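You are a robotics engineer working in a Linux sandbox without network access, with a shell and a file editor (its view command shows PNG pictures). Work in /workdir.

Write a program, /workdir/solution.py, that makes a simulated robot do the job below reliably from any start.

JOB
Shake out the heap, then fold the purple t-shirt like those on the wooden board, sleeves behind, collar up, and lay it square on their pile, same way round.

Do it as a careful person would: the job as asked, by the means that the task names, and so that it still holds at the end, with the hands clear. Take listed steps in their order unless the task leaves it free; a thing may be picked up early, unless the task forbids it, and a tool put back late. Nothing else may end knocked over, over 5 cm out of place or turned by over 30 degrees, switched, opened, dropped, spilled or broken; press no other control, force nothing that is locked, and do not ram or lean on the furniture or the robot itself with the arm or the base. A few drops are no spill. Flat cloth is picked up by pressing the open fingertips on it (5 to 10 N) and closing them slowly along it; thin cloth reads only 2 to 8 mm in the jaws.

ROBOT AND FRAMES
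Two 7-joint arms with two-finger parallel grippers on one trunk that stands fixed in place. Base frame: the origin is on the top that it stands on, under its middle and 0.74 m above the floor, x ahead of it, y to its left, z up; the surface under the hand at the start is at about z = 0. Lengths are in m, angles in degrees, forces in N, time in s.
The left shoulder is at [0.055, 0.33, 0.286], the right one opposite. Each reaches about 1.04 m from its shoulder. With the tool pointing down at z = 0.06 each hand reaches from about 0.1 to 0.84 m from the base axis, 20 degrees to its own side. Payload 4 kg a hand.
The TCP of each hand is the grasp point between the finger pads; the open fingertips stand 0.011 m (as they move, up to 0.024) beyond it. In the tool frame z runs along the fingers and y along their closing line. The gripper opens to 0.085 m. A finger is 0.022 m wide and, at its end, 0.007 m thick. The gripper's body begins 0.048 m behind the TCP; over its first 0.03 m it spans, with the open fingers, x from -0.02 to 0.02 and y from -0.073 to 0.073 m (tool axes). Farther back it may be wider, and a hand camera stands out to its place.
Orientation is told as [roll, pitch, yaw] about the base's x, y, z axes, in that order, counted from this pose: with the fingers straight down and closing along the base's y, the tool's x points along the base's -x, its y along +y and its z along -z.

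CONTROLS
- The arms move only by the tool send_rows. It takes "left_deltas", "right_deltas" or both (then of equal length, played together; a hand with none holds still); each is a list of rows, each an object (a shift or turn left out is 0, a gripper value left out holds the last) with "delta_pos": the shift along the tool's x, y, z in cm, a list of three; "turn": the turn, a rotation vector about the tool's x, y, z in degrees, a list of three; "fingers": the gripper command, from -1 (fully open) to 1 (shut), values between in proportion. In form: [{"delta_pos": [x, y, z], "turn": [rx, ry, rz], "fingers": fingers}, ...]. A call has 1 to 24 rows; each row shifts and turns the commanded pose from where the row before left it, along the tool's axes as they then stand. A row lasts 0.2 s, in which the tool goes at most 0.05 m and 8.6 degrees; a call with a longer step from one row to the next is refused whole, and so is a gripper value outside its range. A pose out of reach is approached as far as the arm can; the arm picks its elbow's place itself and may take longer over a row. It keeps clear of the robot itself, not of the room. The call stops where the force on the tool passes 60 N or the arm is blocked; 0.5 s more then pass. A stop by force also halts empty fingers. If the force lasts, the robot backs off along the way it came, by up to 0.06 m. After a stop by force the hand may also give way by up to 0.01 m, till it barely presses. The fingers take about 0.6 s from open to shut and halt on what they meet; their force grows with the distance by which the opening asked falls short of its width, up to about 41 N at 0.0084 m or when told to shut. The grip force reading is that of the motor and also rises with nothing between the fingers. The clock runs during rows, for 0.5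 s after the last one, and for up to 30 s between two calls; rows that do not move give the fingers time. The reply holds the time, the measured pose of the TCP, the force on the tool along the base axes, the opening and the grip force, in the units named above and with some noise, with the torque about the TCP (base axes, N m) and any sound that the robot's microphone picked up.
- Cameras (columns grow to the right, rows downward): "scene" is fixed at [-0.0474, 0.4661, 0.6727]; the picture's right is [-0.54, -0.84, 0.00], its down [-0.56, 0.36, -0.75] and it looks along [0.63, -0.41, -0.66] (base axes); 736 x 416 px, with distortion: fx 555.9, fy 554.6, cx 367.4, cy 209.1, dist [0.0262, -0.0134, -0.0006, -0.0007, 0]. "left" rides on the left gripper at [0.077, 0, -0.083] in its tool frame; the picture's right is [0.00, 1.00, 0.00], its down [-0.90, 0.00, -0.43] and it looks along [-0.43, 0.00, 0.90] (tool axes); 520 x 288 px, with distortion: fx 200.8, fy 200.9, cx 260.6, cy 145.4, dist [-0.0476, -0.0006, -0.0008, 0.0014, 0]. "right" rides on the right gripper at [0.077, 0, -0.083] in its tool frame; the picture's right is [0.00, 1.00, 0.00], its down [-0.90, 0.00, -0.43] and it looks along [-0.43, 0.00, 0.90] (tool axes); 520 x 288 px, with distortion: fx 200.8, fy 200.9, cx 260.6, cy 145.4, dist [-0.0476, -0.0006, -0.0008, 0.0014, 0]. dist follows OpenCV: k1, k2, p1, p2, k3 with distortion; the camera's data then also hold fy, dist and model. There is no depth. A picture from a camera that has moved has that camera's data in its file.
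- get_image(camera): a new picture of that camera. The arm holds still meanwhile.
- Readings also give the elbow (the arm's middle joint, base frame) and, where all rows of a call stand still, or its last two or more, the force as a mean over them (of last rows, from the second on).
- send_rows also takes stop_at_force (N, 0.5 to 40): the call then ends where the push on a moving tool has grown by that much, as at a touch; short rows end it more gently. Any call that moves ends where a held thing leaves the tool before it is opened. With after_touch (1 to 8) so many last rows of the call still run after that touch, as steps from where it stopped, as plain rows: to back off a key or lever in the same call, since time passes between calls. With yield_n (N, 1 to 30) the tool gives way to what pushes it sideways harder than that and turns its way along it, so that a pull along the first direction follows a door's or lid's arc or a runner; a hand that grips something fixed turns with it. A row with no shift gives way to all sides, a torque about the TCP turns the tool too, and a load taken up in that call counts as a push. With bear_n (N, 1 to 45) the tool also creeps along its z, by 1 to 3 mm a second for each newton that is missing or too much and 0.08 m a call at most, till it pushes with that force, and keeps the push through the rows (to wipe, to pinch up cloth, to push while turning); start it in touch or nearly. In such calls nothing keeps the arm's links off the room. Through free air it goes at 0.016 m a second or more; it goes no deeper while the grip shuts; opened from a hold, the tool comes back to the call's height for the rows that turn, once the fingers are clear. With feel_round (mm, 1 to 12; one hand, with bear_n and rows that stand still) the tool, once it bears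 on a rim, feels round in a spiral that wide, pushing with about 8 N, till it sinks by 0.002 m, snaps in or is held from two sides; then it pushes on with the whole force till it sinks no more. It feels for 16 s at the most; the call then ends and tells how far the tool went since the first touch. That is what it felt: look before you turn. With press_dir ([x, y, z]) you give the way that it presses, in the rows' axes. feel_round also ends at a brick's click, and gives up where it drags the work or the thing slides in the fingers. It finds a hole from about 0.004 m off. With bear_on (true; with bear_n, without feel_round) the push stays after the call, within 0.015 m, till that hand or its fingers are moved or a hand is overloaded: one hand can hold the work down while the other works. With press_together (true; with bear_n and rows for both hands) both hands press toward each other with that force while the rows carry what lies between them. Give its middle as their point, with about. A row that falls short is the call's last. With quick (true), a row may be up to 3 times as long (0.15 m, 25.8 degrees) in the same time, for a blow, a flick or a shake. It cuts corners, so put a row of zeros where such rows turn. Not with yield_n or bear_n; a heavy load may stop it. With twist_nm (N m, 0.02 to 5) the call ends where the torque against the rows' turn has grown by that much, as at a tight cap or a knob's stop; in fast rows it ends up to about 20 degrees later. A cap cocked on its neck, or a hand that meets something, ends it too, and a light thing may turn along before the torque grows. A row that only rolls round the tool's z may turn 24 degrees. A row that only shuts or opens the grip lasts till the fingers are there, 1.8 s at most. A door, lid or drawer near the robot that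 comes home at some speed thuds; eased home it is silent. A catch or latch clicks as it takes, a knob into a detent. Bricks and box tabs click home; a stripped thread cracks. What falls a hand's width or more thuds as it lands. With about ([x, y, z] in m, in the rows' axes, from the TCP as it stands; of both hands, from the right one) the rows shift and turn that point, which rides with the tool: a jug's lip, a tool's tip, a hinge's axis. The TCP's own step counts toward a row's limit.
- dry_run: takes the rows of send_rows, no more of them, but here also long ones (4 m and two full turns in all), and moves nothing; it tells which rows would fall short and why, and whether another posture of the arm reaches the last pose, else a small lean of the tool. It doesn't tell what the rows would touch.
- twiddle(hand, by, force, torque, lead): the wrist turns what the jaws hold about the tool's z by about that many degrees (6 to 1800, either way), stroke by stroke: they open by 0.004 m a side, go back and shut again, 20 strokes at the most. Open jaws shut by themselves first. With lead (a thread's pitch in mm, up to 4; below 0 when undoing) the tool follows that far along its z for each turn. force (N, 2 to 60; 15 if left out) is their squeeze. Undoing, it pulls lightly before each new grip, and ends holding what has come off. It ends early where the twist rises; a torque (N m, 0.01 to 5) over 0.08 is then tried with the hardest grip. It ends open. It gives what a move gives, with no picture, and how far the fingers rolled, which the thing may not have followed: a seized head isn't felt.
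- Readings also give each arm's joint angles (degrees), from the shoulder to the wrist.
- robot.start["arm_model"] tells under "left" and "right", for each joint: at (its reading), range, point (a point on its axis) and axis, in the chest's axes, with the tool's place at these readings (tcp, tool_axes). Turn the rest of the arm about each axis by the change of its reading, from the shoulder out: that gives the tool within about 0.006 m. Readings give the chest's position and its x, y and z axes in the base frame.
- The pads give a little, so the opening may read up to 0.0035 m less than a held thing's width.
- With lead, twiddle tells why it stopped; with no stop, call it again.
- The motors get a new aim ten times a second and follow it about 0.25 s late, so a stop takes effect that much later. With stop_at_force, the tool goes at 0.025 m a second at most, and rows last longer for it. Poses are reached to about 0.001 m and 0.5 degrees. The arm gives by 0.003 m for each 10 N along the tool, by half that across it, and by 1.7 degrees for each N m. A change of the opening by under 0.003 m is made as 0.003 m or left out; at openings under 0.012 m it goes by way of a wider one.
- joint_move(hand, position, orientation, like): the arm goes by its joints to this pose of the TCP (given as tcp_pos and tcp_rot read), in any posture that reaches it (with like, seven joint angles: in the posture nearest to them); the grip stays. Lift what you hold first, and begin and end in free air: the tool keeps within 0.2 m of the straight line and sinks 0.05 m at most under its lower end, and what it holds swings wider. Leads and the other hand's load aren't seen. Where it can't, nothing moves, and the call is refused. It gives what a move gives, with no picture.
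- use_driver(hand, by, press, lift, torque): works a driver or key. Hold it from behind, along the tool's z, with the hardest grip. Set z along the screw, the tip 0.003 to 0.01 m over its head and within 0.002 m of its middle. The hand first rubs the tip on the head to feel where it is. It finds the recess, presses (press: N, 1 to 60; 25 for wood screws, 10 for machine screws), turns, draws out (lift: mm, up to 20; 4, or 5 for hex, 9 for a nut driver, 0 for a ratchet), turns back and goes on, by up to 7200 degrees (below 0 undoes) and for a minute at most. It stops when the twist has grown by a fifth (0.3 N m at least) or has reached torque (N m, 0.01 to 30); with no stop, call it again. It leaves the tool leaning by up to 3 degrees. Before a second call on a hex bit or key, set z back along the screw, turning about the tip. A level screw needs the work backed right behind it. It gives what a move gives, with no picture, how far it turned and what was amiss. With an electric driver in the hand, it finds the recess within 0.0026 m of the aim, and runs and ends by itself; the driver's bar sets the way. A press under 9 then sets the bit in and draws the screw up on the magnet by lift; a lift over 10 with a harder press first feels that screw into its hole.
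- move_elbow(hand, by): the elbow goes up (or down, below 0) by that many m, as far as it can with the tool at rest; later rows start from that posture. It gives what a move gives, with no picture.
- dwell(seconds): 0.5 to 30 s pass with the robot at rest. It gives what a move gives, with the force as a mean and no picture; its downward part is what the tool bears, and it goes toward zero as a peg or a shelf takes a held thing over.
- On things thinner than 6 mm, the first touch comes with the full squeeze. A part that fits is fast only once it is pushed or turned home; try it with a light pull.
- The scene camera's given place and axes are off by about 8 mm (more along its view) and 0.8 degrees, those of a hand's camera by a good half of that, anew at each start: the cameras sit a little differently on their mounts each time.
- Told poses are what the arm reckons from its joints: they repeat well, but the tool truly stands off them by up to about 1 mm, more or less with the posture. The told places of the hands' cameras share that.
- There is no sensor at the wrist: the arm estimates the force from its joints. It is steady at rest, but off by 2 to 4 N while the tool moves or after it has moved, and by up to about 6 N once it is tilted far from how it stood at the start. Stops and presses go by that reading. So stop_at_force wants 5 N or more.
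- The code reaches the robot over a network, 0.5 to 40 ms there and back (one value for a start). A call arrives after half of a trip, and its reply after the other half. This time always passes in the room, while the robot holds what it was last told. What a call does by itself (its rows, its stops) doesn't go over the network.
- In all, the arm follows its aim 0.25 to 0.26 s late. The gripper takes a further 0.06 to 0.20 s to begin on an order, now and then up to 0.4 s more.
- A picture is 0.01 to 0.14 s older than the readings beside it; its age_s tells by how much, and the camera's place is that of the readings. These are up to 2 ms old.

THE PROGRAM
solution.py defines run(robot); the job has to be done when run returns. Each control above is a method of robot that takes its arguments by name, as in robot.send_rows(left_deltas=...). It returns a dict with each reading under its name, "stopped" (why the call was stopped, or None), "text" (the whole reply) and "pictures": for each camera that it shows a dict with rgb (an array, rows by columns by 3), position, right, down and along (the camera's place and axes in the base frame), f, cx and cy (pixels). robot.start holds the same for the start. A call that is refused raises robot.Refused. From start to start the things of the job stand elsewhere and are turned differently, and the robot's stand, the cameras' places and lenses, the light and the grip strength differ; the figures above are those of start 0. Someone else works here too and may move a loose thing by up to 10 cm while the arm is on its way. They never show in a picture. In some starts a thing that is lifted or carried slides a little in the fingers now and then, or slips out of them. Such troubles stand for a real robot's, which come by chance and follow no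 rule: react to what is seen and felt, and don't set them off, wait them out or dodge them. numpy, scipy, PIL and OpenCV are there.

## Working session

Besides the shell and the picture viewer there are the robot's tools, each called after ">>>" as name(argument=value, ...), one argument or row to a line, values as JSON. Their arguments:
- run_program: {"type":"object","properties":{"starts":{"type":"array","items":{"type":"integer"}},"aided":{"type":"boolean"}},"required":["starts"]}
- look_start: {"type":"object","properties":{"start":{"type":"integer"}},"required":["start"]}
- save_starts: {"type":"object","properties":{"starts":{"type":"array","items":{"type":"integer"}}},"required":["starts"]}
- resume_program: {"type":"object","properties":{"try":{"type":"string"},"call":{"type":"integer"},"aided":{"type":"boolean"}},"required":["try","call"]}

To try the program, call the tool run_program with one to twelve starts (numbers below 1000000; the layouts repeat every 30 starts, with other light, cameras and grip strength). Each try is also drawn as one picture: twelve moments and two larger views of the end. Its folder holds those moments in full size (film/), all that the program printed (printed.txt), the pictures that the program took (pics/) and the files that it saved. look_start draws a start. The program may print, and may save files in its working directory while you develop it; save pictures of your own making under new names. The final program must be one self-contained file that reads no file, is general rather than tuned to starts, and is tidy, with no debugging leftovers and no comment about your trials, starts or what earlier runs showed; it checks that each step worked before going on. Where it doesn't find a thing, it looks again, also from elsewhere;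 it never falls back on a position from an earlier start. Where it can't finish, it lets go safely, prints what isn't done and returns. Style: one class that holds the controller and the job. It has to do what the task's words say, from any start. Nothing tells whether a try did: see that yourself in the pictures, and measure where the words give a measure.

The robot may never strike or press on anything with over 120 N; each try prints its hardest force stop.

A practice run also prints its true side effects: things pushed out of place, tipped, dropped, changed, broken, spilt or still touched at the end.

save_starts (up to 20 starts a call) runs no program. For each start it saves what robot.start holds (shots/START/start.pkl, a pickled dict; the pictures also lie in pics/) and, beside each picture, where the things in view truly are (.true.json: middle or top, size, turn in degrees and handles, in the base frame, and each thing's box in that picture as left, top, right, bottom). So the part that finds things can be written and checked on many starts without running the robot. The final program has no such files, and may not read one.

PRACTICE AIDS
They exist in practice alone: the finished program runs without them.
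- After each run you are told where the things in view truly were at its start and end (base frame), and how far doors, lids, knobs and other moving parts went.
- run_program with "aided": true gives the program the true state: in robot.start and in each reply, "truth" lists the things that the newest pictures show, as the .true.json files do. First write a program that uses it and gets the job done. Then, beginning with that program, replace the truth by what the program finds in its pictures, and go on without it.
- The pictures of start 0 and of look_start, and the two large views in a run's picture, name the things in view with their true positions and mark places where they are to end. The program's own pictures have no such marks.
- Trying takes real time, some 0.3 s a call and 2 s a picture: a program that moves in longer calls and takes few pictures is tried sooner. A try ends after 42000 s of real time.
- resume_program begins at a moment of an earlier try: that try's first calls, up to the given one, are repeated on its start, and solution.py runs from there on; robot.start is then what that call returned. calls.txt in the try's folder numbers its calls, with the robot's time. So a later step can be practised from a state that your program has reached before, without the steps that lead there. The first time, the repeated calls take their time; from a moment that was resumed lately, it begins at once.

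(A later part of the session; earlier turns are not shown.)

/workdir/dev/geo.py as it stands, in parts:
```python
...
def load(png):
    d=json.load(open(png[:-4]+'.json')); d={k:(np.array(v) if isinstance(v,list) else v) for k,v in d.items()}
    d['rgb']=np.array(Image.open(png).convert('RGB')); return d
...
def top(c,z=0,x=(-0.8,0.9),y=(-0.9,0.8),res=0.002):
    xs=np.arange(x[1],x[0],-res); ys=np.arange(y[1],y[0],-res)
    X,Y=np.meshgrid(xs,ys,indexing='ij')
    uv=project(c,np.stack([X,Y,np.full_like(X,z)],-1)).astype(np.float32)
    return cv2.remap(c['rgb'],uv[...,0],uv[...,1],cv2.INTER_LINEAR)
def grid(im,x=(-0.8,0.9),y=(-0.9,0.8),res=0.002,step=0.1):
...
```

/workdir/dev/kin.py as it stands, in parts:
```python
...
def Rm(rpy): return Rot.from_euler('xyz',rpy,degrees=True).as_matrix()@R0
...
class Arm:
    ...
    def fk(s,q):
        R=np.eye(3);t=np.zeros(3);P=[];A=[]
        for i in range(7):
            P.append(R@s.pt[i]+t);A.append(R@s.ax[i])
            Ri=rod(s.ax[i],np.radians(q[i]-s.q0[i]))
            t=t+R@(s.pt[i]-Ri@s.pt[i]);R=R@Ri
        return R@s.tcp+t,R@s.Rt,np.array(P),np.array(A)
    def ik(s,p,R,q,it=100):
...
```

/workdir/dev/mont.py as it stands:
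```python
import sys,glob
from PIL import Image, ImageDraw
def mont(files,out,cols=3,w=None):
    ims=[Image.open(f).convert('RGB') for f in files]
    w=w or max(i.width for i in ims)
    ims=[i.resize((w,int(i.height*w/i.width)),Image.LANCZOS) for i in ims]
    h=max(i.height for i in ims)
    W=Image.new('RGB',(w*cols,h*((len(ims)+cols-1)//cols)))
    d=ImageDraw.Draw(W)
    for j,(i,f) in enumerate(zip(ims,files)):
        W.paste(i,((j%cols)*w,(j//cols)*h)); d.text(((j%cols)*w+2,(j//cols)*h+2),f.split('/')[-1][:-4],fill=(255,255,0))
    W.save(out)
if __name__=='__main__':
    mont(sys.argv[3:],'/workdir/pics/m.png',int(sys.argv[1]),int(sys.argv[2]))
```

View /workdir/pics/m.png

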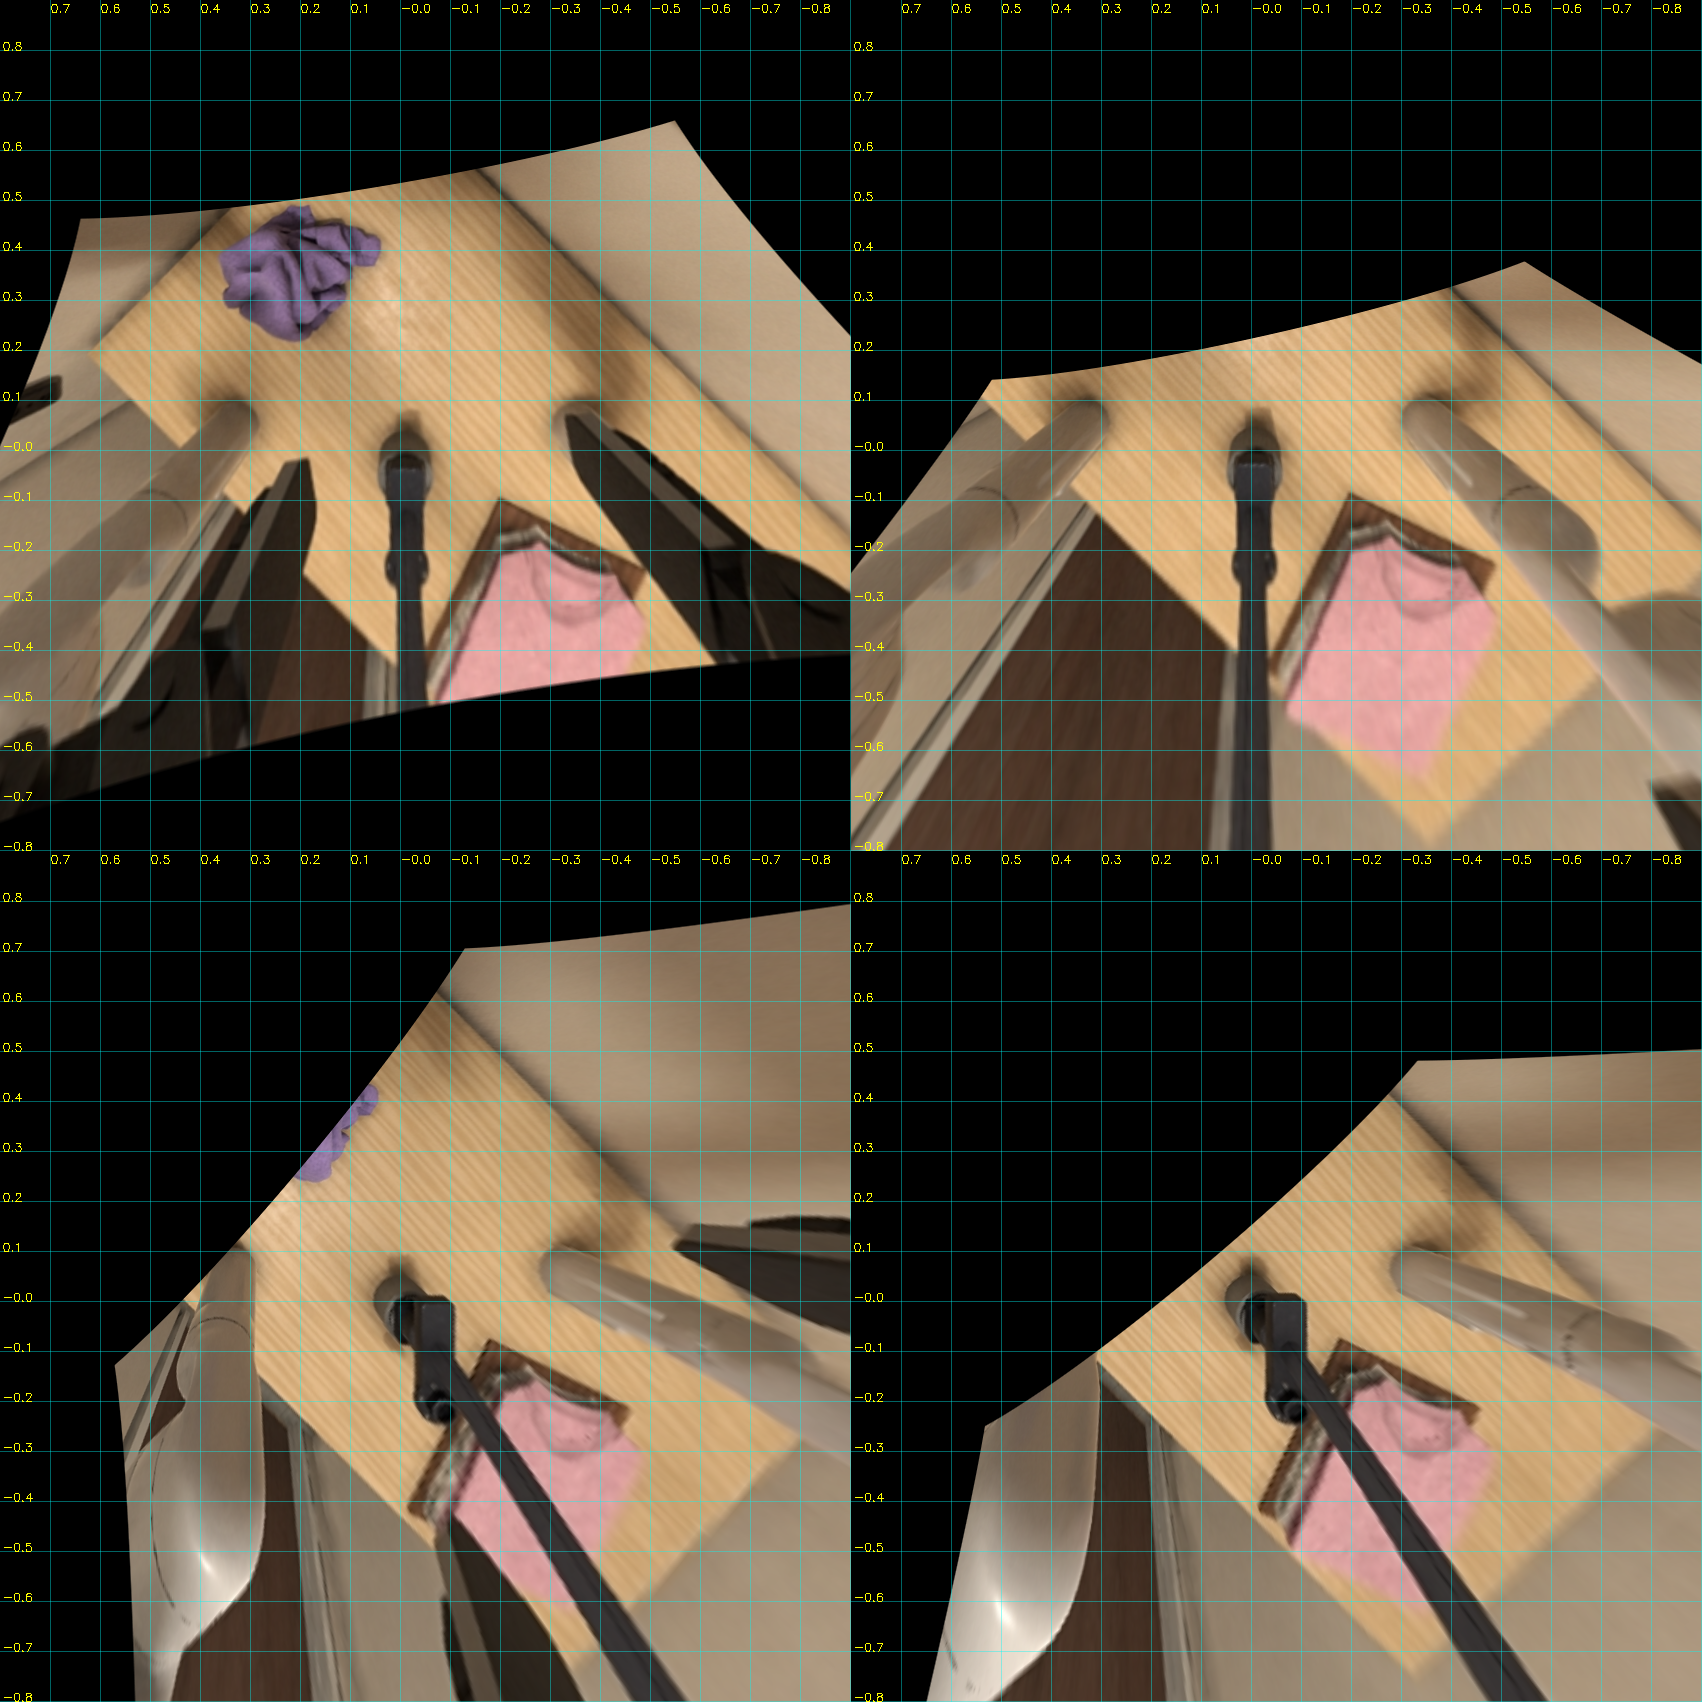

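View /workdir/pics/m2.png

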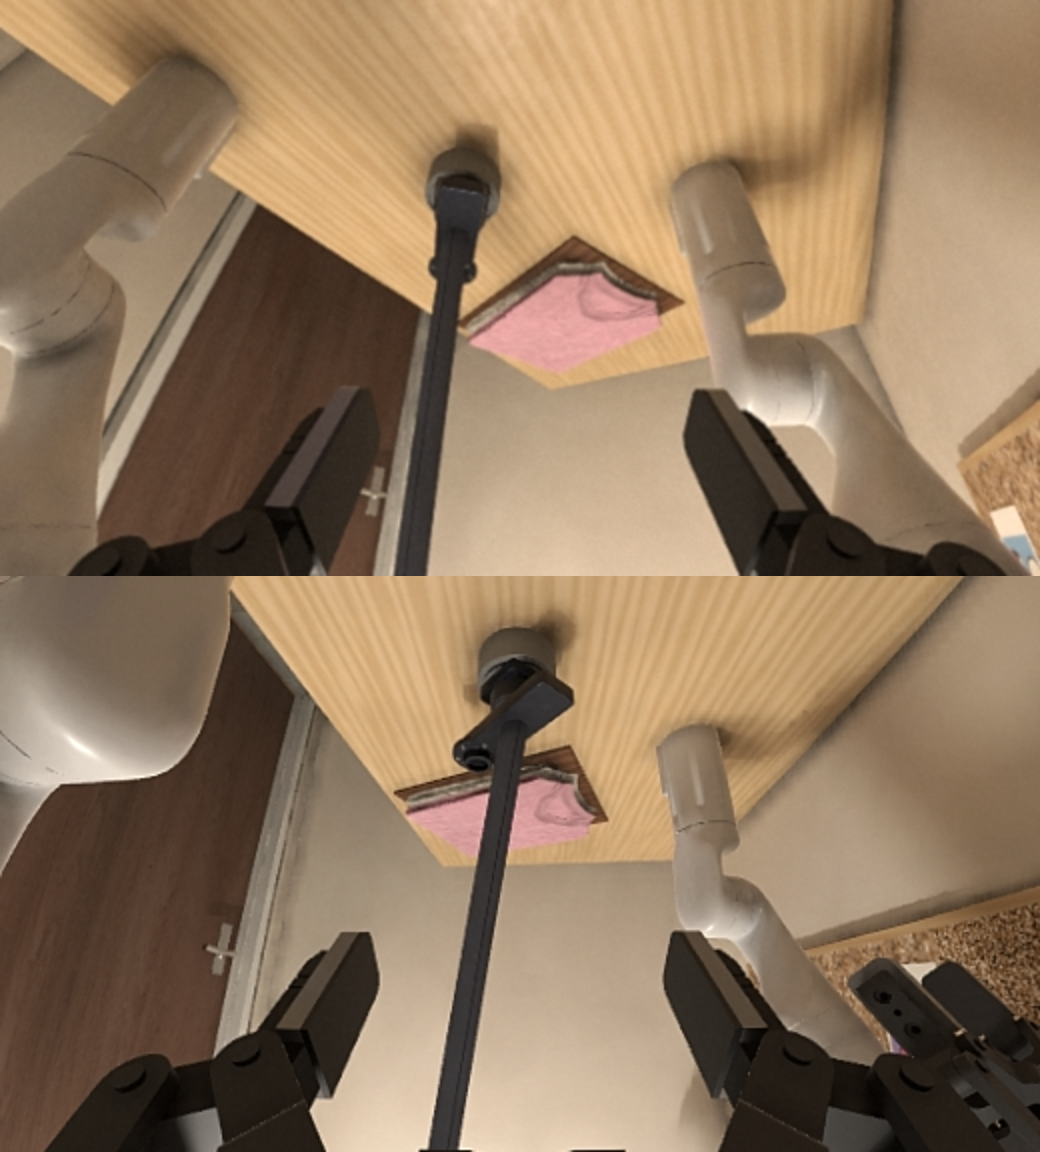

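```bash
cd /workdir; cat > dev/t1.py <<'EOF'
import sys; sys.path.insert(0,'dev')
from kin import *
np.set_printoptions(precision=1,suppress=True)
st=pickle.load(open('shots/0/start.pkl','rb'))
def sim(h,q,p,R):
    a=Arm(st,h); p0,Ra,_,_=a.fk(q); rv=Rot.from_matrix(Ra.T@R).as_rotvec()
    for t in np.linspace(0,1,30)[1:]:
        q,ok=a.ik(p0+(np.array(p)-p0)*t,Ra@Rot.from_rotvec(rv*t).as_matrix(),q)
    return q
D=[('right',[51.8, 26.9, 0.9, 74.5, -0.4, 78.5, 129.1],[0.36,0,0.42],[0,0,-90],[59.6, 18.5, 18.8, 63.9, -5.8, 98.2, 47.6]),
('right',[59.6, 18.5, 18.8, 63.9, -5.8, 98.2, 47.6],[0.36,0,0.42],[0,0,-170],[68.0, 20.1, 33.7, 63.7, -11.4, 99.7, -28.2]),
('right',[68.0, 20.1, 33.7, 63.7, -11.4, 99.7, -28.2],[0.30,-0.02,0.42],[0,-25,-170],[42.4, 25.8, 0.6, 57.4, -14.4, 117.4, -35.7]),
('left',[-94.7, -24.5, -62.3, 112.9, -21.9, 79.8, -141.2],[0.30,0.25,0.42],[0,0,-90],[-54.5, -15.3, -50.9, 92.1, -12.0, 97.3, -86.7]),
('left',[-54.5, -15.3, -50.9, 92.1, -12.0, 97.3, -86.7],[0.28,0.20,0.42],[0,-25,-130],[-43.5, 0.3, -48.4, 91.0, -20.7, 103.1, -57.3]),
('left',[-43.5, 0.3, -48.4, 91.0, -20.7, 103.1, -57.3],[0.22,0.18,0.42],[0,-45,-140],[-43.0, 5.6, -48.2, 98.6, -28.4, 109.0, -48.5]),
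('right',[51.8, 26.9, 0.9, 74.5, -0.4, 78.5, 129.1],[0.3359, 0.0081, 0.5133],[0,0,0],[49.9, 21.9, -1.4, 40.3, 0.6, 117.5, 129.0])]
for h,q,p,r,o in D: print(sim(h,np.array(q),p,Rm(r)),np.array(o))
EOF
python3 dev/t1.py
python3 -c "
import sys; sys.path.insert(0,'dev')
from geo import *
ims=[]
for i in range(20):
    a=top(load(f'shots/{i}/pics/000_right.png'),x=(0,1.0),y=(-0.6,0.8),res=0.004); b=top(load(f'shots/{i}/pics/000_left.png'),x=(0,1.0),y=(-0.6,0.8),res=0.004)
    a=np.where(a.sum(-1,keepdims=True)>0,a,b)
    ims.append(grid(a,x=(0,1.0),y=(-0.6,0.8),res=0.004,step=0.2))
Image.fromarray(np.vstack([np.hstack(ims[k*5:k*5+5]) for k in range(4)])).save('pics/m.png')
"
```

```text
[59.9 18.8 19.6 63.7 -6.3 98.5 47.8] [59.6 18.5 18.8 63.9 -5.8 98.2 47.6]
[ 68.3  19.8  33.5  64.  -10.9  99.1 -28.1] [ 68.   20.1  33.7  63.7 -11.4  99.7 -28.2]
[ 38.9  26.2  -5.7  57.2 -12.7 117.  -38.2] [ 42.4  25.8   0.6  57.4 -14.4 117.4 -35.7]
[-55.7 -15.3 -51.8  92.1 -12.1  97.4 -86.7] [-54.5 -15.3 -50.9  92.1 -12.   97.3 -86.7]
[-44.7   0.  -49.3  91.2 -20.7 103.1 -56.8] [-43.5   0.3 -48.4  91.  -20.7 103.1 -57.3]
[-43.6   6.  -49.3  98.4 -28.3 108.9 -48.6] [-43.    5.6 -48.2  98.6 -28.4 109.  -48.5]
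[ 50.4  21.6  -0.5  41.1   0.2 117.  129.3] [ 49.9  21.9  -1.4  40.3   0.6 117.5 129. ]
```

View /workdir/pics/m.png

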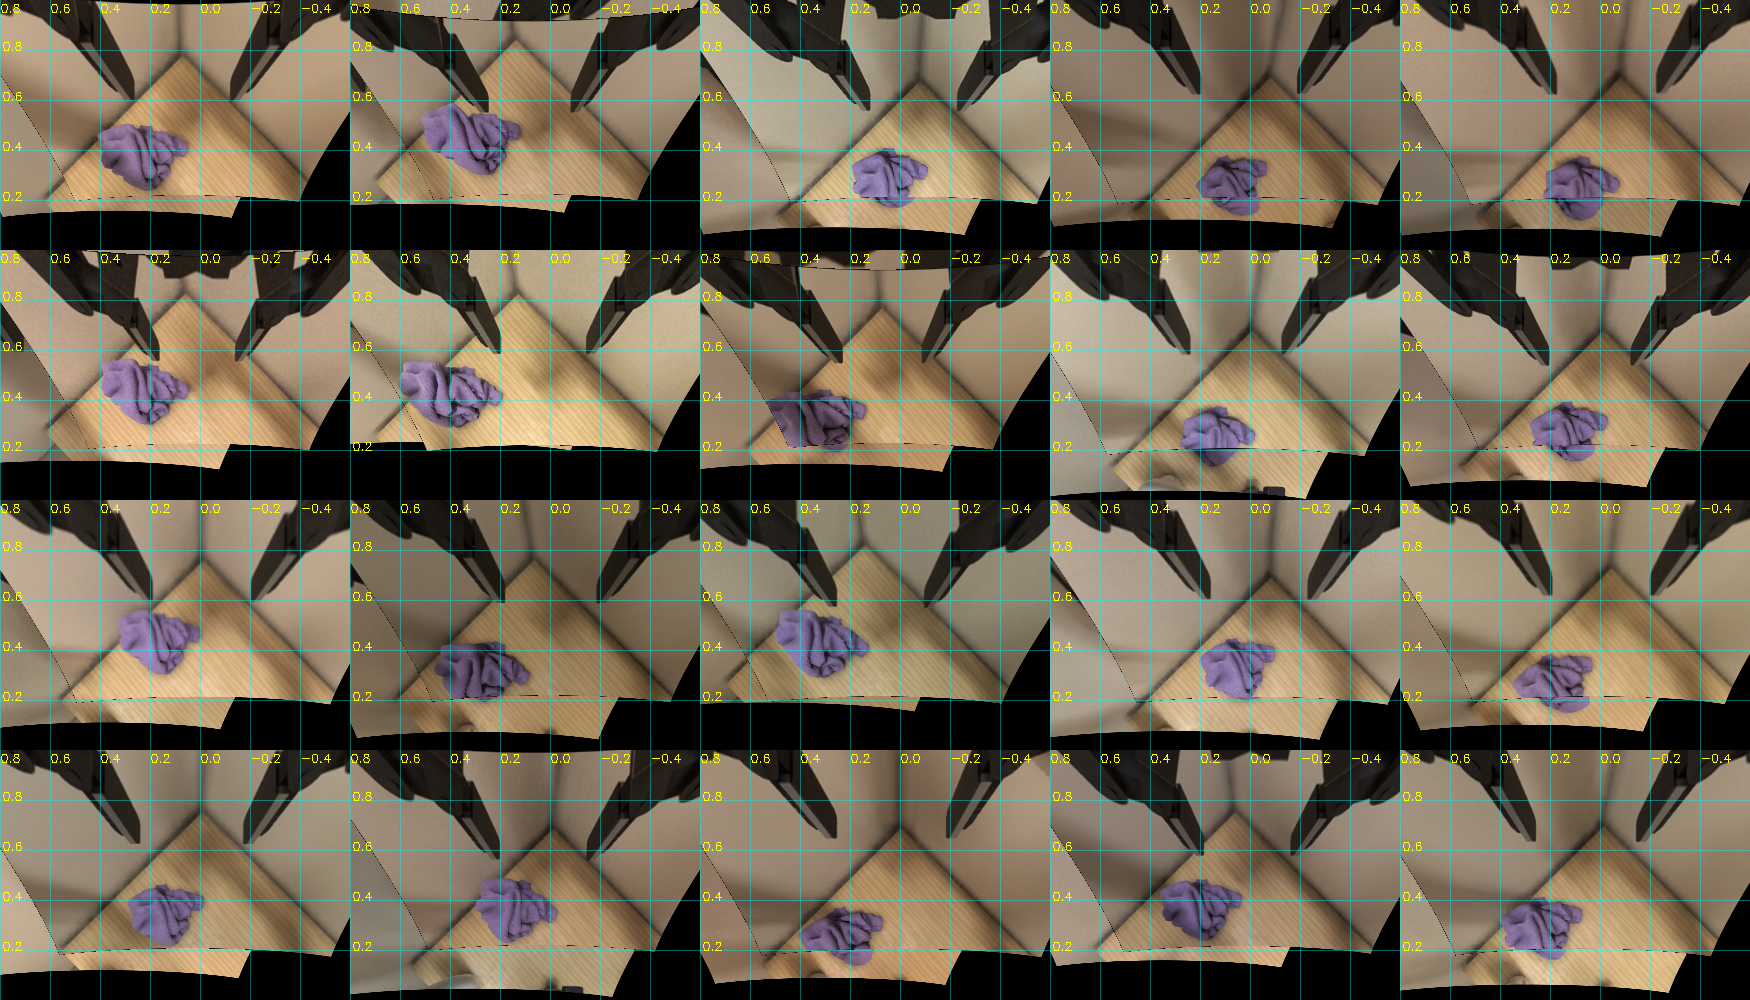

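```bash
cd /workdir
cat > dev/lib.py <<'EOF'
import numpy as np, json, pickle, time, cv2
from scipy.spatial.transform import Rotation as Rot
np.set_printoptions(precision=3,suppress=True,linewidth=200)
R0=np.diag([-1.,1.,-1.])
def Rm(*rpy): return Rot.from_euler('xyz',rpy,degrees=True).as_matrix()@R0
def rpy(R): return Rot.from_matrix(R@R0).as_euler('xyz',degrees=True)
def unit(v): v=np.array(v,float); return v/np.linalg.norm(v)
def frame(z,x):
    z=unit(z); x=np.array(x,float); x=unit(x-z*(x@z)); return np.stack([x,np.cross(z,x),z],1)
def az(a,e=0): a,e=np.radians([a,e]); return np.array([np.cos(a)*np.cos(e),np.sin(a)*np.cos(e),np.sin(e)])
CAMP=np.array([0.077,0,-0.083]); CAMA=unit([-0.43,0,0.90]); CAMD=unit([-0.9,0,-0.43])
def lookpose(cam,target,up):
    """tool pose for a camera at cam looking at target, picture's up ~ up"""
    a=unit(np.array(target)-cam); W=frame(a,up); L=frame(CAMA,-CAMD); R=W@L.T
    return np.array(cam)-R@CAMP,R
def rod(a,t):
    K=np.array([[0,-a[2],a[1]],[a[2],0,-a[0]],[-a[1],a[0],0]])
    return np.eye(3)+np.sin(t)*K+(1-np.cos(t))*K@K
class Arm:
    def __init__(s,h):
        g=1 if h=='left' else -1
        s.rng=np.array([[-175,175],[-126,126],[-175,175],[2,145],[-175,175],[-117,117],[-175,175]],float)
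        s.pt=np.array([[.06,.33*g,.1575],[.06,.3354*g,.2857],[.06,.3418*g,.4961],[.06,.3354*g,.7065],[.06,.329*g,.915],[.06,.3288*g,1.0209],[.06,.3287*g,1.1884]])
        s.ax=np.array([[0,0,-g],[0,1,0],[0,0,g],[0,1,0],[0,0,g],[0,1,0],[0,0,g]],float)
        s.tcp=np.array([.06,.3287*g,1.3304]); s.Rt=np.diag([-1.,-1,1])
    def fk(s,q):
        R=np.eye(3);t=np.zeros(3);P=[];A=[]
        for i in range(7):
            P.append(R@s.pt[i]+t);A.append(R@s.ax[i])
            Ri=rod(s.ax[i],np.radians(q[i]))
            t=t+R@(s.pt[i]-Ri@s.pt[i]);R=R@Ri
        return R@s.tcp+t,R@s.Rt,np.array(P),np.array(A)
    def ik(s,p,R,q,it=40):
        q=np.array(q,float)
        for _ in range(it):
            t,Rt,P,A=s.fk(q)
            e=np.r_[p-t,0.3*Rot.from_matrix(R@Rt.T).as_rotvec()]
            if np.linalg.norm(e)<2e-4: return q,True
            J=np.vstack([np.cross(A,t-P).T,0.3*A.T])
            for k in range(3):
                dq=np.degrees(J.T@np.linalg.solve(J@J.T+1e-4*np.eye(6),e))
                lim=((q>=s.rng[:,1]-1e-6)&(dq>0))|((q<=s.rng[:,0]+1e-6)&(dq<0))
                if not lim.any(): break
                J[:,lim]=0
            dq*=min(1,15/(np.abs(dq).max()+1e-9))
            q=np.clip(q+dq,s.rng[:,0],s.rng[:,1])
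        return q,False
    def balls(s,q):
        t,R,P,A=s.fk(q); B=[]
        for a,b,r,n in ((P[1],P[3],.05,6),(P[3],P[5],.048,5),(P[5],t-R[:,2]*.13,.045,3)):
            B+=[np.r_[a+(b-a)*k/n,r] for k in range(1,n+1)]
        B+=[np.r_[P[3]+A[3]*d,.05] for d in (-.025,.025)]
        for loc,r in (((.06,.025,-.15),.025),((.06,-.025,-.15),.025),((.077,0,-.09),.022),((0,.045,-.06),.03),((0,-.045,-.06),.03),((0,0,-.01),.02)):
            B.append(np.r_[t+R@loc,r])
        return np.array(B)
NA=az(45);NB=az(-45)
def ba(b,a,z): return b*NB+a*NA+np.array([0,0,z])
def toba(p): p=np.asarray(p); return np.stack([p@NB,p@NA,p[...,2]],-1)
HANDS=('left','right')
class C:
    def __init__(s,robot,wa=0.6,wb=0.49):
        s.r=robot; s.last=robot.start; s.arm={h:Arm(h) for h in HANDS}; s.wa=wa; s.wb=wb; s.t0=time.time()
        s.cmd={h:s.pose(h) for h in HANDS}; s.n=0
    def pose(s,h): return np.array(s.last[h+'_tcp_pos']),Rm(*s.last[h+'_tcp_rot'])
    def q(s,h): return np.array(s.last[h+'_joint angles'])
    def gaps(s,h,q,qo):
        B=s.arm[h].balls(q); O=s.arm['left' if h=='right' else 'right'].balls(qo)
        return np.array([s.wa-(B[:,:3]@NA+B[:,3]).max(),s.wb-(B[:,:3]@NB+B[:,3]).max(),(np.hypot(B[:,0],B[:,1])-B[:,3]).min()-.02,
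            (np.linalg.norm(B[:,None,:3]-O[None,:,:3],axis=2)-B[:,None,3]-O[None,:,3]).min(),np.minimum(q-s.arm[h].rng[:,0],s.arm[h].rng[:,1]-q).min()/100])
    def path(s,ways,v=0.2,w=40,n=None,ease=False):
        """ways: {hand:[(p,R),...]} -> {hand:[(p,R) per row]}"""
        out={h:[] for h in ways}; cur=dict(s.cmd)
        for k in range(max(len(x) for x in ways.values())):
            seg={}
            for h,x in ways.items():
                p,R=x[min(k,len(x)-1)]; p=cur[h][0] if p is None else np.array(p,float); R=cur[h][1] if R is None else R
                seg[h]=(p,R,Rot.from_matrix(cur[h][1].T@R).as_rotvec())
            m=n or int(np.ceil(max(max(np.linalg.norm(p-cur[h][0])/(v*.2),np.degrees(np.linalg.norm(rv))/(w*.2),.01) for h,(p,R,rv) in seg.items())*(1.57 if ease else 1)))
            for h,(p,R,rv) in seg.items():
                for i in range(1,m+1):
                    t=i/m; t=(1-np.cos(np.pi*t))/2 if ease else t
                    out[h].append((cur[h][0]+(p-cur[h][0])*t,cur[h][1]@Rot.from_rotvec(rv*t).as_matrix()))
                cur[h]=(p,R)
        return out
    def check(s,P):
        q={h:s.q(h) for h in HANDS}; g={h:np.full(5,9.) for h in P}; ok=True
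        for i in range(len(next(iter(P.values())))):
            for h in P: q[h],o=s.arm[h].ik(*P[h][i],q[h]); ok&=o
            for h in P: g[h]=np.minimum(g[h],s.gaps(h,q[h],q['left' if h=='right' else 'right']))
        return ok,g,q
    def play(s,P,fingers=None,tag='',**kw):
        ok,g,q=s.check(P)
        if not ok or min(x.min() for x in g.values())<0.01: print('  !! plan',tag,ok,g,{h:q[h].round() for h in P})
        N=len(next(iter(P.values())))
        for i0 in range(0,N,24):
            a={}
            for h in P:
                rows=[]
                for i,(p,R) in enumerate(P[h][i0:i0+24]):
                    p0,Ra=s.cmd[h]
                    rows.append(dict(delta_pos=[float(x) for x in Ra.T@(p-p0)*100],turn=[float(x) for x in np.degrees(Rot.from_matrix(Ra.T@R).as_rotvec())]))
                    if fingers and h in fingers:
                        f=fingers[h]; rows[-1]['fingers']=float(f if np.isscalar(f) else f[min(i0+i,len(f)-1)])
                    s.cmd[h]=(p,R)
                a[h+'_deltas']=rows
            s.last=s.r.send_rows(**a,**kw); s.n+=1
            bad=s.last['stopped'] or 'out of reach' in s.last['text']
            if bad or 'bear_n' in kw:
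                for h in P: s.cmd[h]=s.pose(h)
            if bad: break
        s.show(P,tag); return not bad
    def show(s,hs,tag=''):
        L=s.last
        for h in hs: print(f"#{s.n} t{L['time_s']} rt{time.time()-s.t0:.0f} {tag} {h[0]}",np.array(L[h+'_tcp_pos']),np.round(L[h+'_tcp_rot']),'q',s.q(h).round().astype(int),'F',L[h+'_wrist_force'],'w',L[h+'_grip_width'],L[h+'_gripper_force'],L['stopped'] or '',*[l for l in L['text'].split('\n') if 'reach' in l or 'sound' in l or 'heard' in l])
    def go(s,h,p=None,R=None,f=None,v=.2,w=40,ease=False,tag='',**kw):
        return s.play(s.path({h:[(p,R)]},v,w,ease=ease),None if f is None else {h:f},tag,**kw)
    def go2(s,l,r,f=None,v=.2,w=40,ease=False,tag='',**kw):
        return s.play(s.path({'left':l if isinstance(l,list) else [l],'right':r if isinstance(r,list) else [r]},v,w,ease=ease),f,tag,**kw)
    def hold(s,hs,n,f=None,tag='',**kw):
        return s.play({h:[s.cmd[h]]*n for h in hs},None if f is None else {h:f for h in hs},tag,**kw)
    def jmove(s,h,p,R,like=None):
        kw={} if like is None else dict(like=[float(x) for x in like])
        s.last=s.r.joint_move(hand=h,position=[float(x) for x in p],orientation=[float(x) for x in rpy(R)],**kw); s.n+=1
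        s.cmd[h]=s.pose(h); s.show([h],'jmove')
    def pic(s,h):
        r=s.r.get_image(camera=h); s.n+=1; s.tr=None
        for t in r.get('truth') or []:
            if 'own_corners' in t: s.tr=t; print(f'#{s.n} pic',h,'own',t['own_corners'],'neck',t['neck'],'open',t['lies_open'],{k:v for k,v in t.items() if k not in('name','centre','corners','own_corners','neck','lies_open')})
            else: print(t)
        return r['pictures'][h]
EOF
cat > dev/mk.sh <<'EOF'
#!/bin/bash
cd /workdir; cat dev/lib.py "$@" > solution.py; python3 -c "import ast;ast.parse(open('solution.py').read())"
EOF
chmod +x dev/mk.sh
cat > dev/fake.py <<'EOF'
# kinematics-only stand-in to check motion plans
import sys,pickle; sys.path.insert(0,'/workdir/dev')
from lib import *
class Fake:
    class Refused(Exception): pass
    def __init__(s,i=0,q=None):
        s.start=pickle.load(open(f'/workdir/shots/{i}/start.pkl','rb')); s.L=dict(s.start); s.arm={h:Arm(h) for h in HANDS}
        s.start['truth']=json.load(open(f'/workdir/shots/{i}/pics/000_left.true.json'))['things']
        if q:
            for h in q: s.set(h,np.array(q[h],float))
            s.start.update(s.L)
        s.cmd={h:(np.array(s.L[h+'_tcp_pos']),Rm(*s.L[h+'_tcp_rot'])) for h in HANDS}
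    def set(s,h,q):
        t,R,_,_=s.arm[h].fk(q); s.L[h+'_tcp_pos']=list(t); s.L[h+'_tcp_rot']=list(rpy(R)); s.L[h+'_joint angles']=list(q)
    def send_rows(s,left_deltas=None,right_deltas=None,**kw):
        s.L=dict(s.L); s.L['text']=''
        for h,rows in (('left',left_deltas),('right',right_deltas)):
            if not rows: continue
            p,R=s.cmd[h]; q=s.L[h+'_joint angles']
            for r in rows:
                k=3 if kw.get('quick') else 1
                assert np.linalg.norm(r['delta_pos'])<=5*k and np.linalg.norm(r['turn'])<=8.6*k,r
                p=p+R@np.array(r['delta_pos'])/100; R=R@Rot.from_rotvec(np.radians(r['turn'])).as_matrix()
                q,ok=s.arm[h].ik(p,R,q)
                if not ok: s.L['text']='out of reach'; p,R=s.arm[h].fk(q)[:2]; break
            s.cmd[h]=(p,R); s.set(h,q)
        s.L['time_s']=round(s.L['time_s']+.5+.2*len(left_deltas or right_deltas),1)
        return s.L
    def joint_move(s,hand,position,orientation,like=None):
        q,ok=s.arm[hand].ik(np.array(position),Rm(*orientation),like,200); assert ok
        s.L=dict(s.L); s.set(hand,q); s.cmd[hand]=s.arm[hand].fk(q)[:2]; return s.L
    def dwell(s,seconds): return s.L
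    def get_image(s,camera): return s.start
if __name__=='__main__':
    g={}; exec(open('/workdir/solution.py').read(),g); g['run'](Fake(int(sys.argv[1]),eval(sys.argv[2]) if len(sys.argv)>2 else None))
EOF
cat > dev/e1.py <<'EOF'
def run(robot):
    c=C(robot)
    c.go2(([.25,.33,.35],Rm(0,0,-60)),([.36,.02,.2],Rm(0,0,-90)))
    c.pic('right'); c.pic('left')
    c.go('right',[.40,.065,.10],Rm(0,0,-90),f=-0.3)
    c.pic('right')
    c.go('right',[.40,.065,.03])
    c.go('right',[.40,.065,.0],stop_at_force=6)
    c.hold(['right'],8,f=np.linspace(-.3,1,8),bear_n=7)
    c.hold(['right'],2,f=1)
    c.pic('right')
    c.go2(lookpose(np.array([.05,.40,.55]),[.38,.05,.45],[0,0,1]),([.36,.03,.4],Rm(0,0,-100)))
    c.pic('left'); c.pic('scene')
    c.go('right',[.36,.03,.85],frame(az(50,-10),[0,0,1]))
    c.pic('left'); c.pic('scene'); c.pic('right')
EOF
dev/mk.sh dev/e1.py; python3 dev/fake.py 0 | grep -v pic
```

```text
#1 t2.9 rt0  l [0.25 0.33 0.35] [ -0.  -0. -60.] q [-62 -24 -35 111 -13  88 -91] F [0.0, 0.0, 0.0] w 0.0851 0.0 
#1 t2.9 rt0  r [0.36 0.02 0.2 ] [  0.   0. -90.] q [ 63  27  21  93 -11  62  50] F [0.0, 0.0, 0.0] w 0.0851 0.2 
#4 t4.0 rt0  r [0.4   0.065 0.1  ] [  0.   0. -90.] q [ 60  41  18  88 -15  53  53] F [0.0, 0.0, 0.0] w 0.0851 0.2 
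#6 t4.9 rt0  r [0.4   0.065 0.03 ] [  0.   0. -90.] q [ 59  48  16  91 -18  44  55] F [0.0, 0.0, 0.0] w 0.0851 0.2 
#7 t5.6 rt0  r [0.4   0.065 0.   ] [  0.   0. -90.] q [ 58  51  15  91 -19  40  56] F [0.0, 0.0, 0.0] w 0.0851 0.2 
#8 t7.7 rt0  r [0.4   0.065 0.   ] [  0.   0. -90.] q [ 58  51  15  91 -19  40  56] F [0.0, 0.0, 0.0] w 0.0851 0.2 
#9 t8.6 rt0  r [0.4   0.065 0.   ] [  0.   0. -90.] q [ 58  51  15  91 -19  40  56] F [0.0, 0.0, 0.0] w 0.0851 0.2 
#11 t13.5 rt0  l [0.118 0.328 0.495] [-180.   76.  -47.] q [  50 -111    7  136    5   51    4] F [0.0, 0.0, 0.0] w 0.0851 0.0 
#11 t13.5 rt0  r [0.36 0.03 0.4 ] [   0.   -0. -100.] q [65 22 26 63 -9 97 38] F [0.0, 0.0, 0.0] w 0.0851 0.2 
#14 t16.4 rt0  r [0.36 0.03 0.85] [  -0.   80. -130.] q [ 68 -11  11  60  10  51  -6] F [0.0, 0.0, 0.0] w 0.0851 0.2 
```

>>> run_program(
  starts=[0],
  aided=true,
)

```text
start 0: the program ran to its end; ended at 23 s after 17 calls; force stops 0; side effects: daisy tee is still touched; picture: runs/006_start0/film.png
truly, at the start (base frame, m): daisy t-shirt middle [0.36, 0.194, 0.044], its own corners (two of the hem, then the upper outer ends) [[0.3, 0.12, 0.004], [0.354, 0.215, 0.002], [0.396, 0.046, 0.012], [0.269, 0.186, 0.001]], the middle of its top edge [0.46, 0.251, 0.004], 12% lying open
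truly, at the end (base frame, m): daisy t-shirt middle [0.373, 0.082, 0.221], its own corners (two of the hem, then the upper outer ends) [[0.296, 0.126, 0.002], [0.408, 0.082, 0.072], [0.359, 0.026, 0.571], [0.429, 0.129, 0.001]], the middle of its top edge [0.308, 0.032, 0.291], 7% lying open
002], [0.396, 0.046, 0.012], [0.269, 0.186, 0.001]] neck [0.46, 0.251, 0.004] open 0.12 {'top_z': 0.145}
#4 t4.1 rt3  r [0.4   0.066 0.1  ] [ -0.  -0. -90.] q [ 60  42  18  88 -15  53  52] F [-1.1, -0.3, 1.5] w 0.0553 0.0 
#5 pic right own [[0.3, 0.12, 0.004], [0.354, 0.215, 0.002], [0.396, 0.046, 0.012], [0.269, 0.186, 0.001]] neck [0.46, 0.251, 0.004] open 0.12 {'top_z': 0.145}
#6 t5.0 rt7  r [0.4   0.065 0.03 ] [ -0.   0. -90.] q [ 59  48  16  90 -18  44  55] F [-2.4, -2.7, 2.0] w 0.0553 0.1 
#7 t6.3 rt17  r [0.401 0.065 0.023] [  0.   0. -90.] q [ 59  49  16  91 -18  43  55] F [-1.7, -2.0, 4.7] w 0.0553 0.2 stopped in row 1 (right hand): the force on the tool changed by as much as was asked; the commanded pose now lies on the row's line, as far along as the tool got
#8 t14.8 rt94  r [0.401 0.066 0.027] [  0.   0. -90.] q [ 58  48  16  91 -17  43  55] F [0.9, -3.6, 6.9] w 0.0076 4.1 
#9 t15.7 rt102  r [0.401 0.066 0.027] [  0.   0. -90.] q [ 58  48  16  91 -17  43  55] F [1.0, -3.7, 7.0] w 0.0076 4.3 
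#10 pic right own [[0.3, 0.12, 0.004], [0.354, 0.215, 0.002], [0.398, 0.049, 0.016], [0.269, 0.186, 0.001]] neck [0.46, 0.251, 0.004] open 0.11 {'top_z': 0.144}
#11 t20.7 rt156  l [0.117 0.328 0.495] [-179.   76.  -46.] q [  50 -111    6  136    6   51    4] F [-4.4, -2.5, -2.5] w 0.0851 0.1 
#11 t20.7 rt156  r [0.361 0.032 0.398] [  -0.   -0. -100.] q [64 23 23 62 -9 97 37] F [0.5, -1.4, 1.6] w 0.004 38.1 
#12 pic left own [[0.292, 0.116, 0.002], [0.36, 0.192, 0.002], [0.357, 0.014, 0.386], [0.269, 0.186, 0.001]] neck [0.359, 0.07, 0.083] open 0.13 {'top_z': 0.399}
#13 pic scene own [[0.292, 0.116, 0.002], [0.36, 0.192, 0.002], [0.357, 0.014, 0.386], [0.269, 0.186, 0.001]] neck [0.36, 0.07, 0.083] open 0.13 {'top_z': 0.399}
#14 t22.6 rt176  r [0.361 0.034 0.59 ] [   6.   34. -109.] q [ 64   2  22  61 -10  84  24] F [-1.9, -1.8, -2.1] w 0.004 37.1 stopped in row 7 (right hand): the arm was blocked (forearm on something outside); the commanded pose is now the measured one
#15 pic left own [[0.296, 0.126, 0.002], [0.407, 0.082, 0.072], [0.359, 0.025, 0.571], [0.429, 0.129, 0.001]] neck [0.311, 0.025, 0.291] open 0.07 {'top_z': 0.601}
#16 pic scene own [[0.296, 0.126, 0.002], [0.407, 0.082, 0.072], [0.359, 0.025, 0.571], [0.429, 0.129, 0.001]] neck [0.309, 0.029, 0.291] open 0.07 {'top_z': 0.601}
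#17 pic right own [[0.296, 0.126, 0.002], [0.408, 0.082, 0.072], [0.359, 0.026, 0.571], [0.429, 0.129, 0.001]] neck [0.308, 0.032, 0.291] open 0.07 {'top_z': 0.601}
```

```bash
cd /workdir; python3 dev/mont.py 3 520 $(ls runs/006_start0/pics/*.png | grep -v 000_); python3 -c "
import sys; sys.path.insert(0,'dev')
from lib import *
a=Arm('right'); print(toba(a.fk([64,2,22,61,-10,84,24])[2]))"
```

```text
[[ 0.276 -0.191  0.158]
 [ 0.281 -0.189  0.286]
 [ 0.285 -0.18   0.496]
 [ 0.276 -0.173  0.706]
 [ 0.278  0.013  0.801]
 [ 0.282  0.107  0.85 ]
 [ 0.259  0.199  0.711]]
```

View /workdir/pics/m.png

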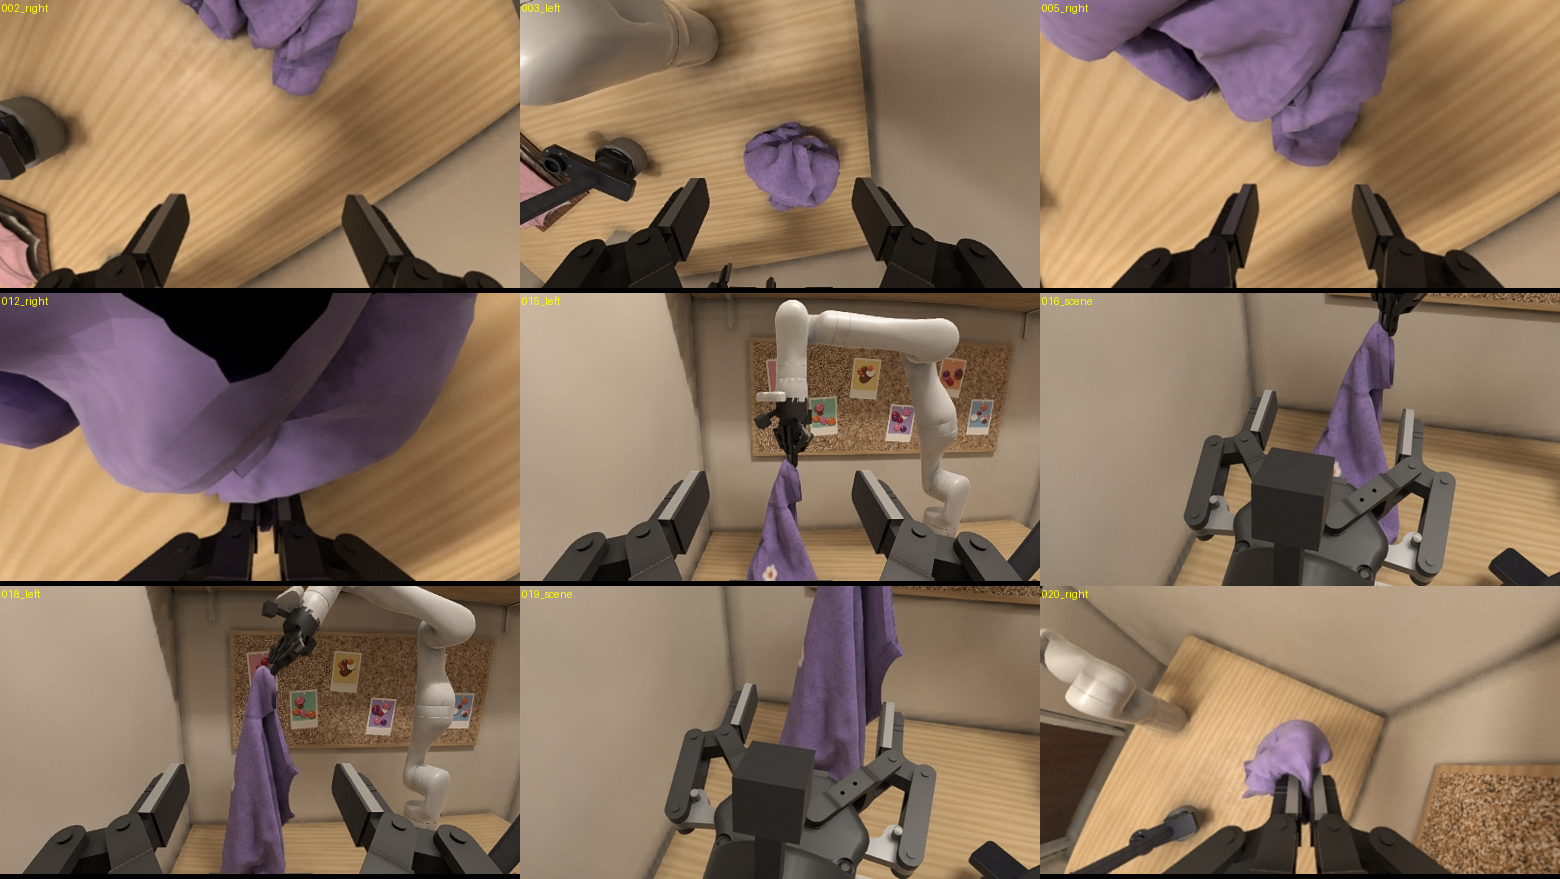

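```bash
cd /workdir
cat > dev/e2.py <<'EOF'
def run(robot):
    c=C(robot)
    c.go2(([.22,.28,.38],Rm(0,0,-60)),([.33,-.02,.35],Rm(0,0,-90)))
    c.go('left',*lookpose(np.array([.05,.35,.55]),[.38,-.1,.8],[0,0,1]))
    c.pic('left')
    c.go('left',*lookpose(np.array([.1,.3,.85]),[.38,-.1,.9],[0,0,1]))
    c.pic('left')
    c.go('left',*lookpose(np.array([.1,.3,.85]),[0,-.1,1.0],[0,0,1]))
    c.pic('left')
    c.go('right',[.2,-.12,.36],Rm(0,0,-160))
    c.go('right',[.05,-.15,.36],Rm(0,0,-180))
    c.pic('right')
    c.go('right',[-.12,-.2,.36],Rm(0,0,-180))
    c.pic('right')
    c.go('right',[-.2,-.22,.25],Rm(0,0,-180))
    c.pic('right')
    c.pic('left')
EOF
dev/mk.sh dev/e2.py; python3 dev/fake.py 0 | grep -v pic
```

```text
#1 t2.9 rt0  l [0.22 0.28 0.38] [  0.  -0. -60.] q [-54 -30 -32 108 -16  98 -96] F [0.0, 0.0, 0.0] w 0.0851 0.0 
#1 t2.9 rt0  r [ 0.33 -0.02  0.35] [ -0.   0. -90.] q [63 14 18 83 -4 84 46] F [0.0, 0.0, 0.0] w 0.0851 0.2 
  !! plan  False {'left': array([-0.027,  0.493,  0.078,  0.183,  0.   ])} {'left': array([ 111.,  -46.,  -85.,  145.,   62.,  116., -111.])}
#2 t8.0 rt0  l [0.147 0.265 0.508] [116.  33. -75.] q [  17  -94  -44  145   39   41 -126] F [0.0, 0.0, 0.0] w 0.0851 0.0  out of reach
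  !! plan  False {'left': array([-0.025,  0.511,  0.193,  0.233,  0.   ])} {'left': array([ 98., -57., -12., 116.,  95.,  48., -77.])}
#4 t10.3 rt0  l [0.149 0.259 0.544] [121.  36. -75.] q [  35  -72  -59  145   63   62 -151] F [0.0, 0.0, 0.0] w 0.0851 0.0  out of reach
  !! plan  False {'left': array([-0.062,  0.432,  0.171,  0.239,  0.   ])} {'left': array([164., -59., -11., 123., 119.,  58., -85.])}
#6 t13.0 rt0  l [0.14  0.253 0.573] [126.  36. -78.] q [  54  -43  -76  145   68   98 -168] F [0.0, 0.0, 0.0] w 0.0851 0.0  out of reach
#8 t15.3 rt0  r [ 0.2  -0.12  0.36] [  -0.    0. -160.] q [ 73  -9  14 105   2  84 -39] F [0.0, 0.0, 0.0] w 0.0851 0.2 
#9 t16.6 rt0  r [ 0.05 -0.15  0.36] [  -0.   -0. -180.] q [ 76 -19 -10 111  -3  87 -86] F [0.0, 0.0, 0.0] w 0.0851 0.2 
#11 t18.1 rt0  r [-0.12 -0.2   0.36] [  -0.   -0. -180.] q [  78  -19  -43  106  -13   88 -119] F [0.0, 0.0, 0.0] w 0.0851 0.2 
#13 t19.4 rt0  r [-0.2  -0.22  0.25] [  0.   0. 180.] q [  48   -9  -97  116  -10   63 -141] F [0.0, 0.0, 0.0] w 0.0851 0.2 
```

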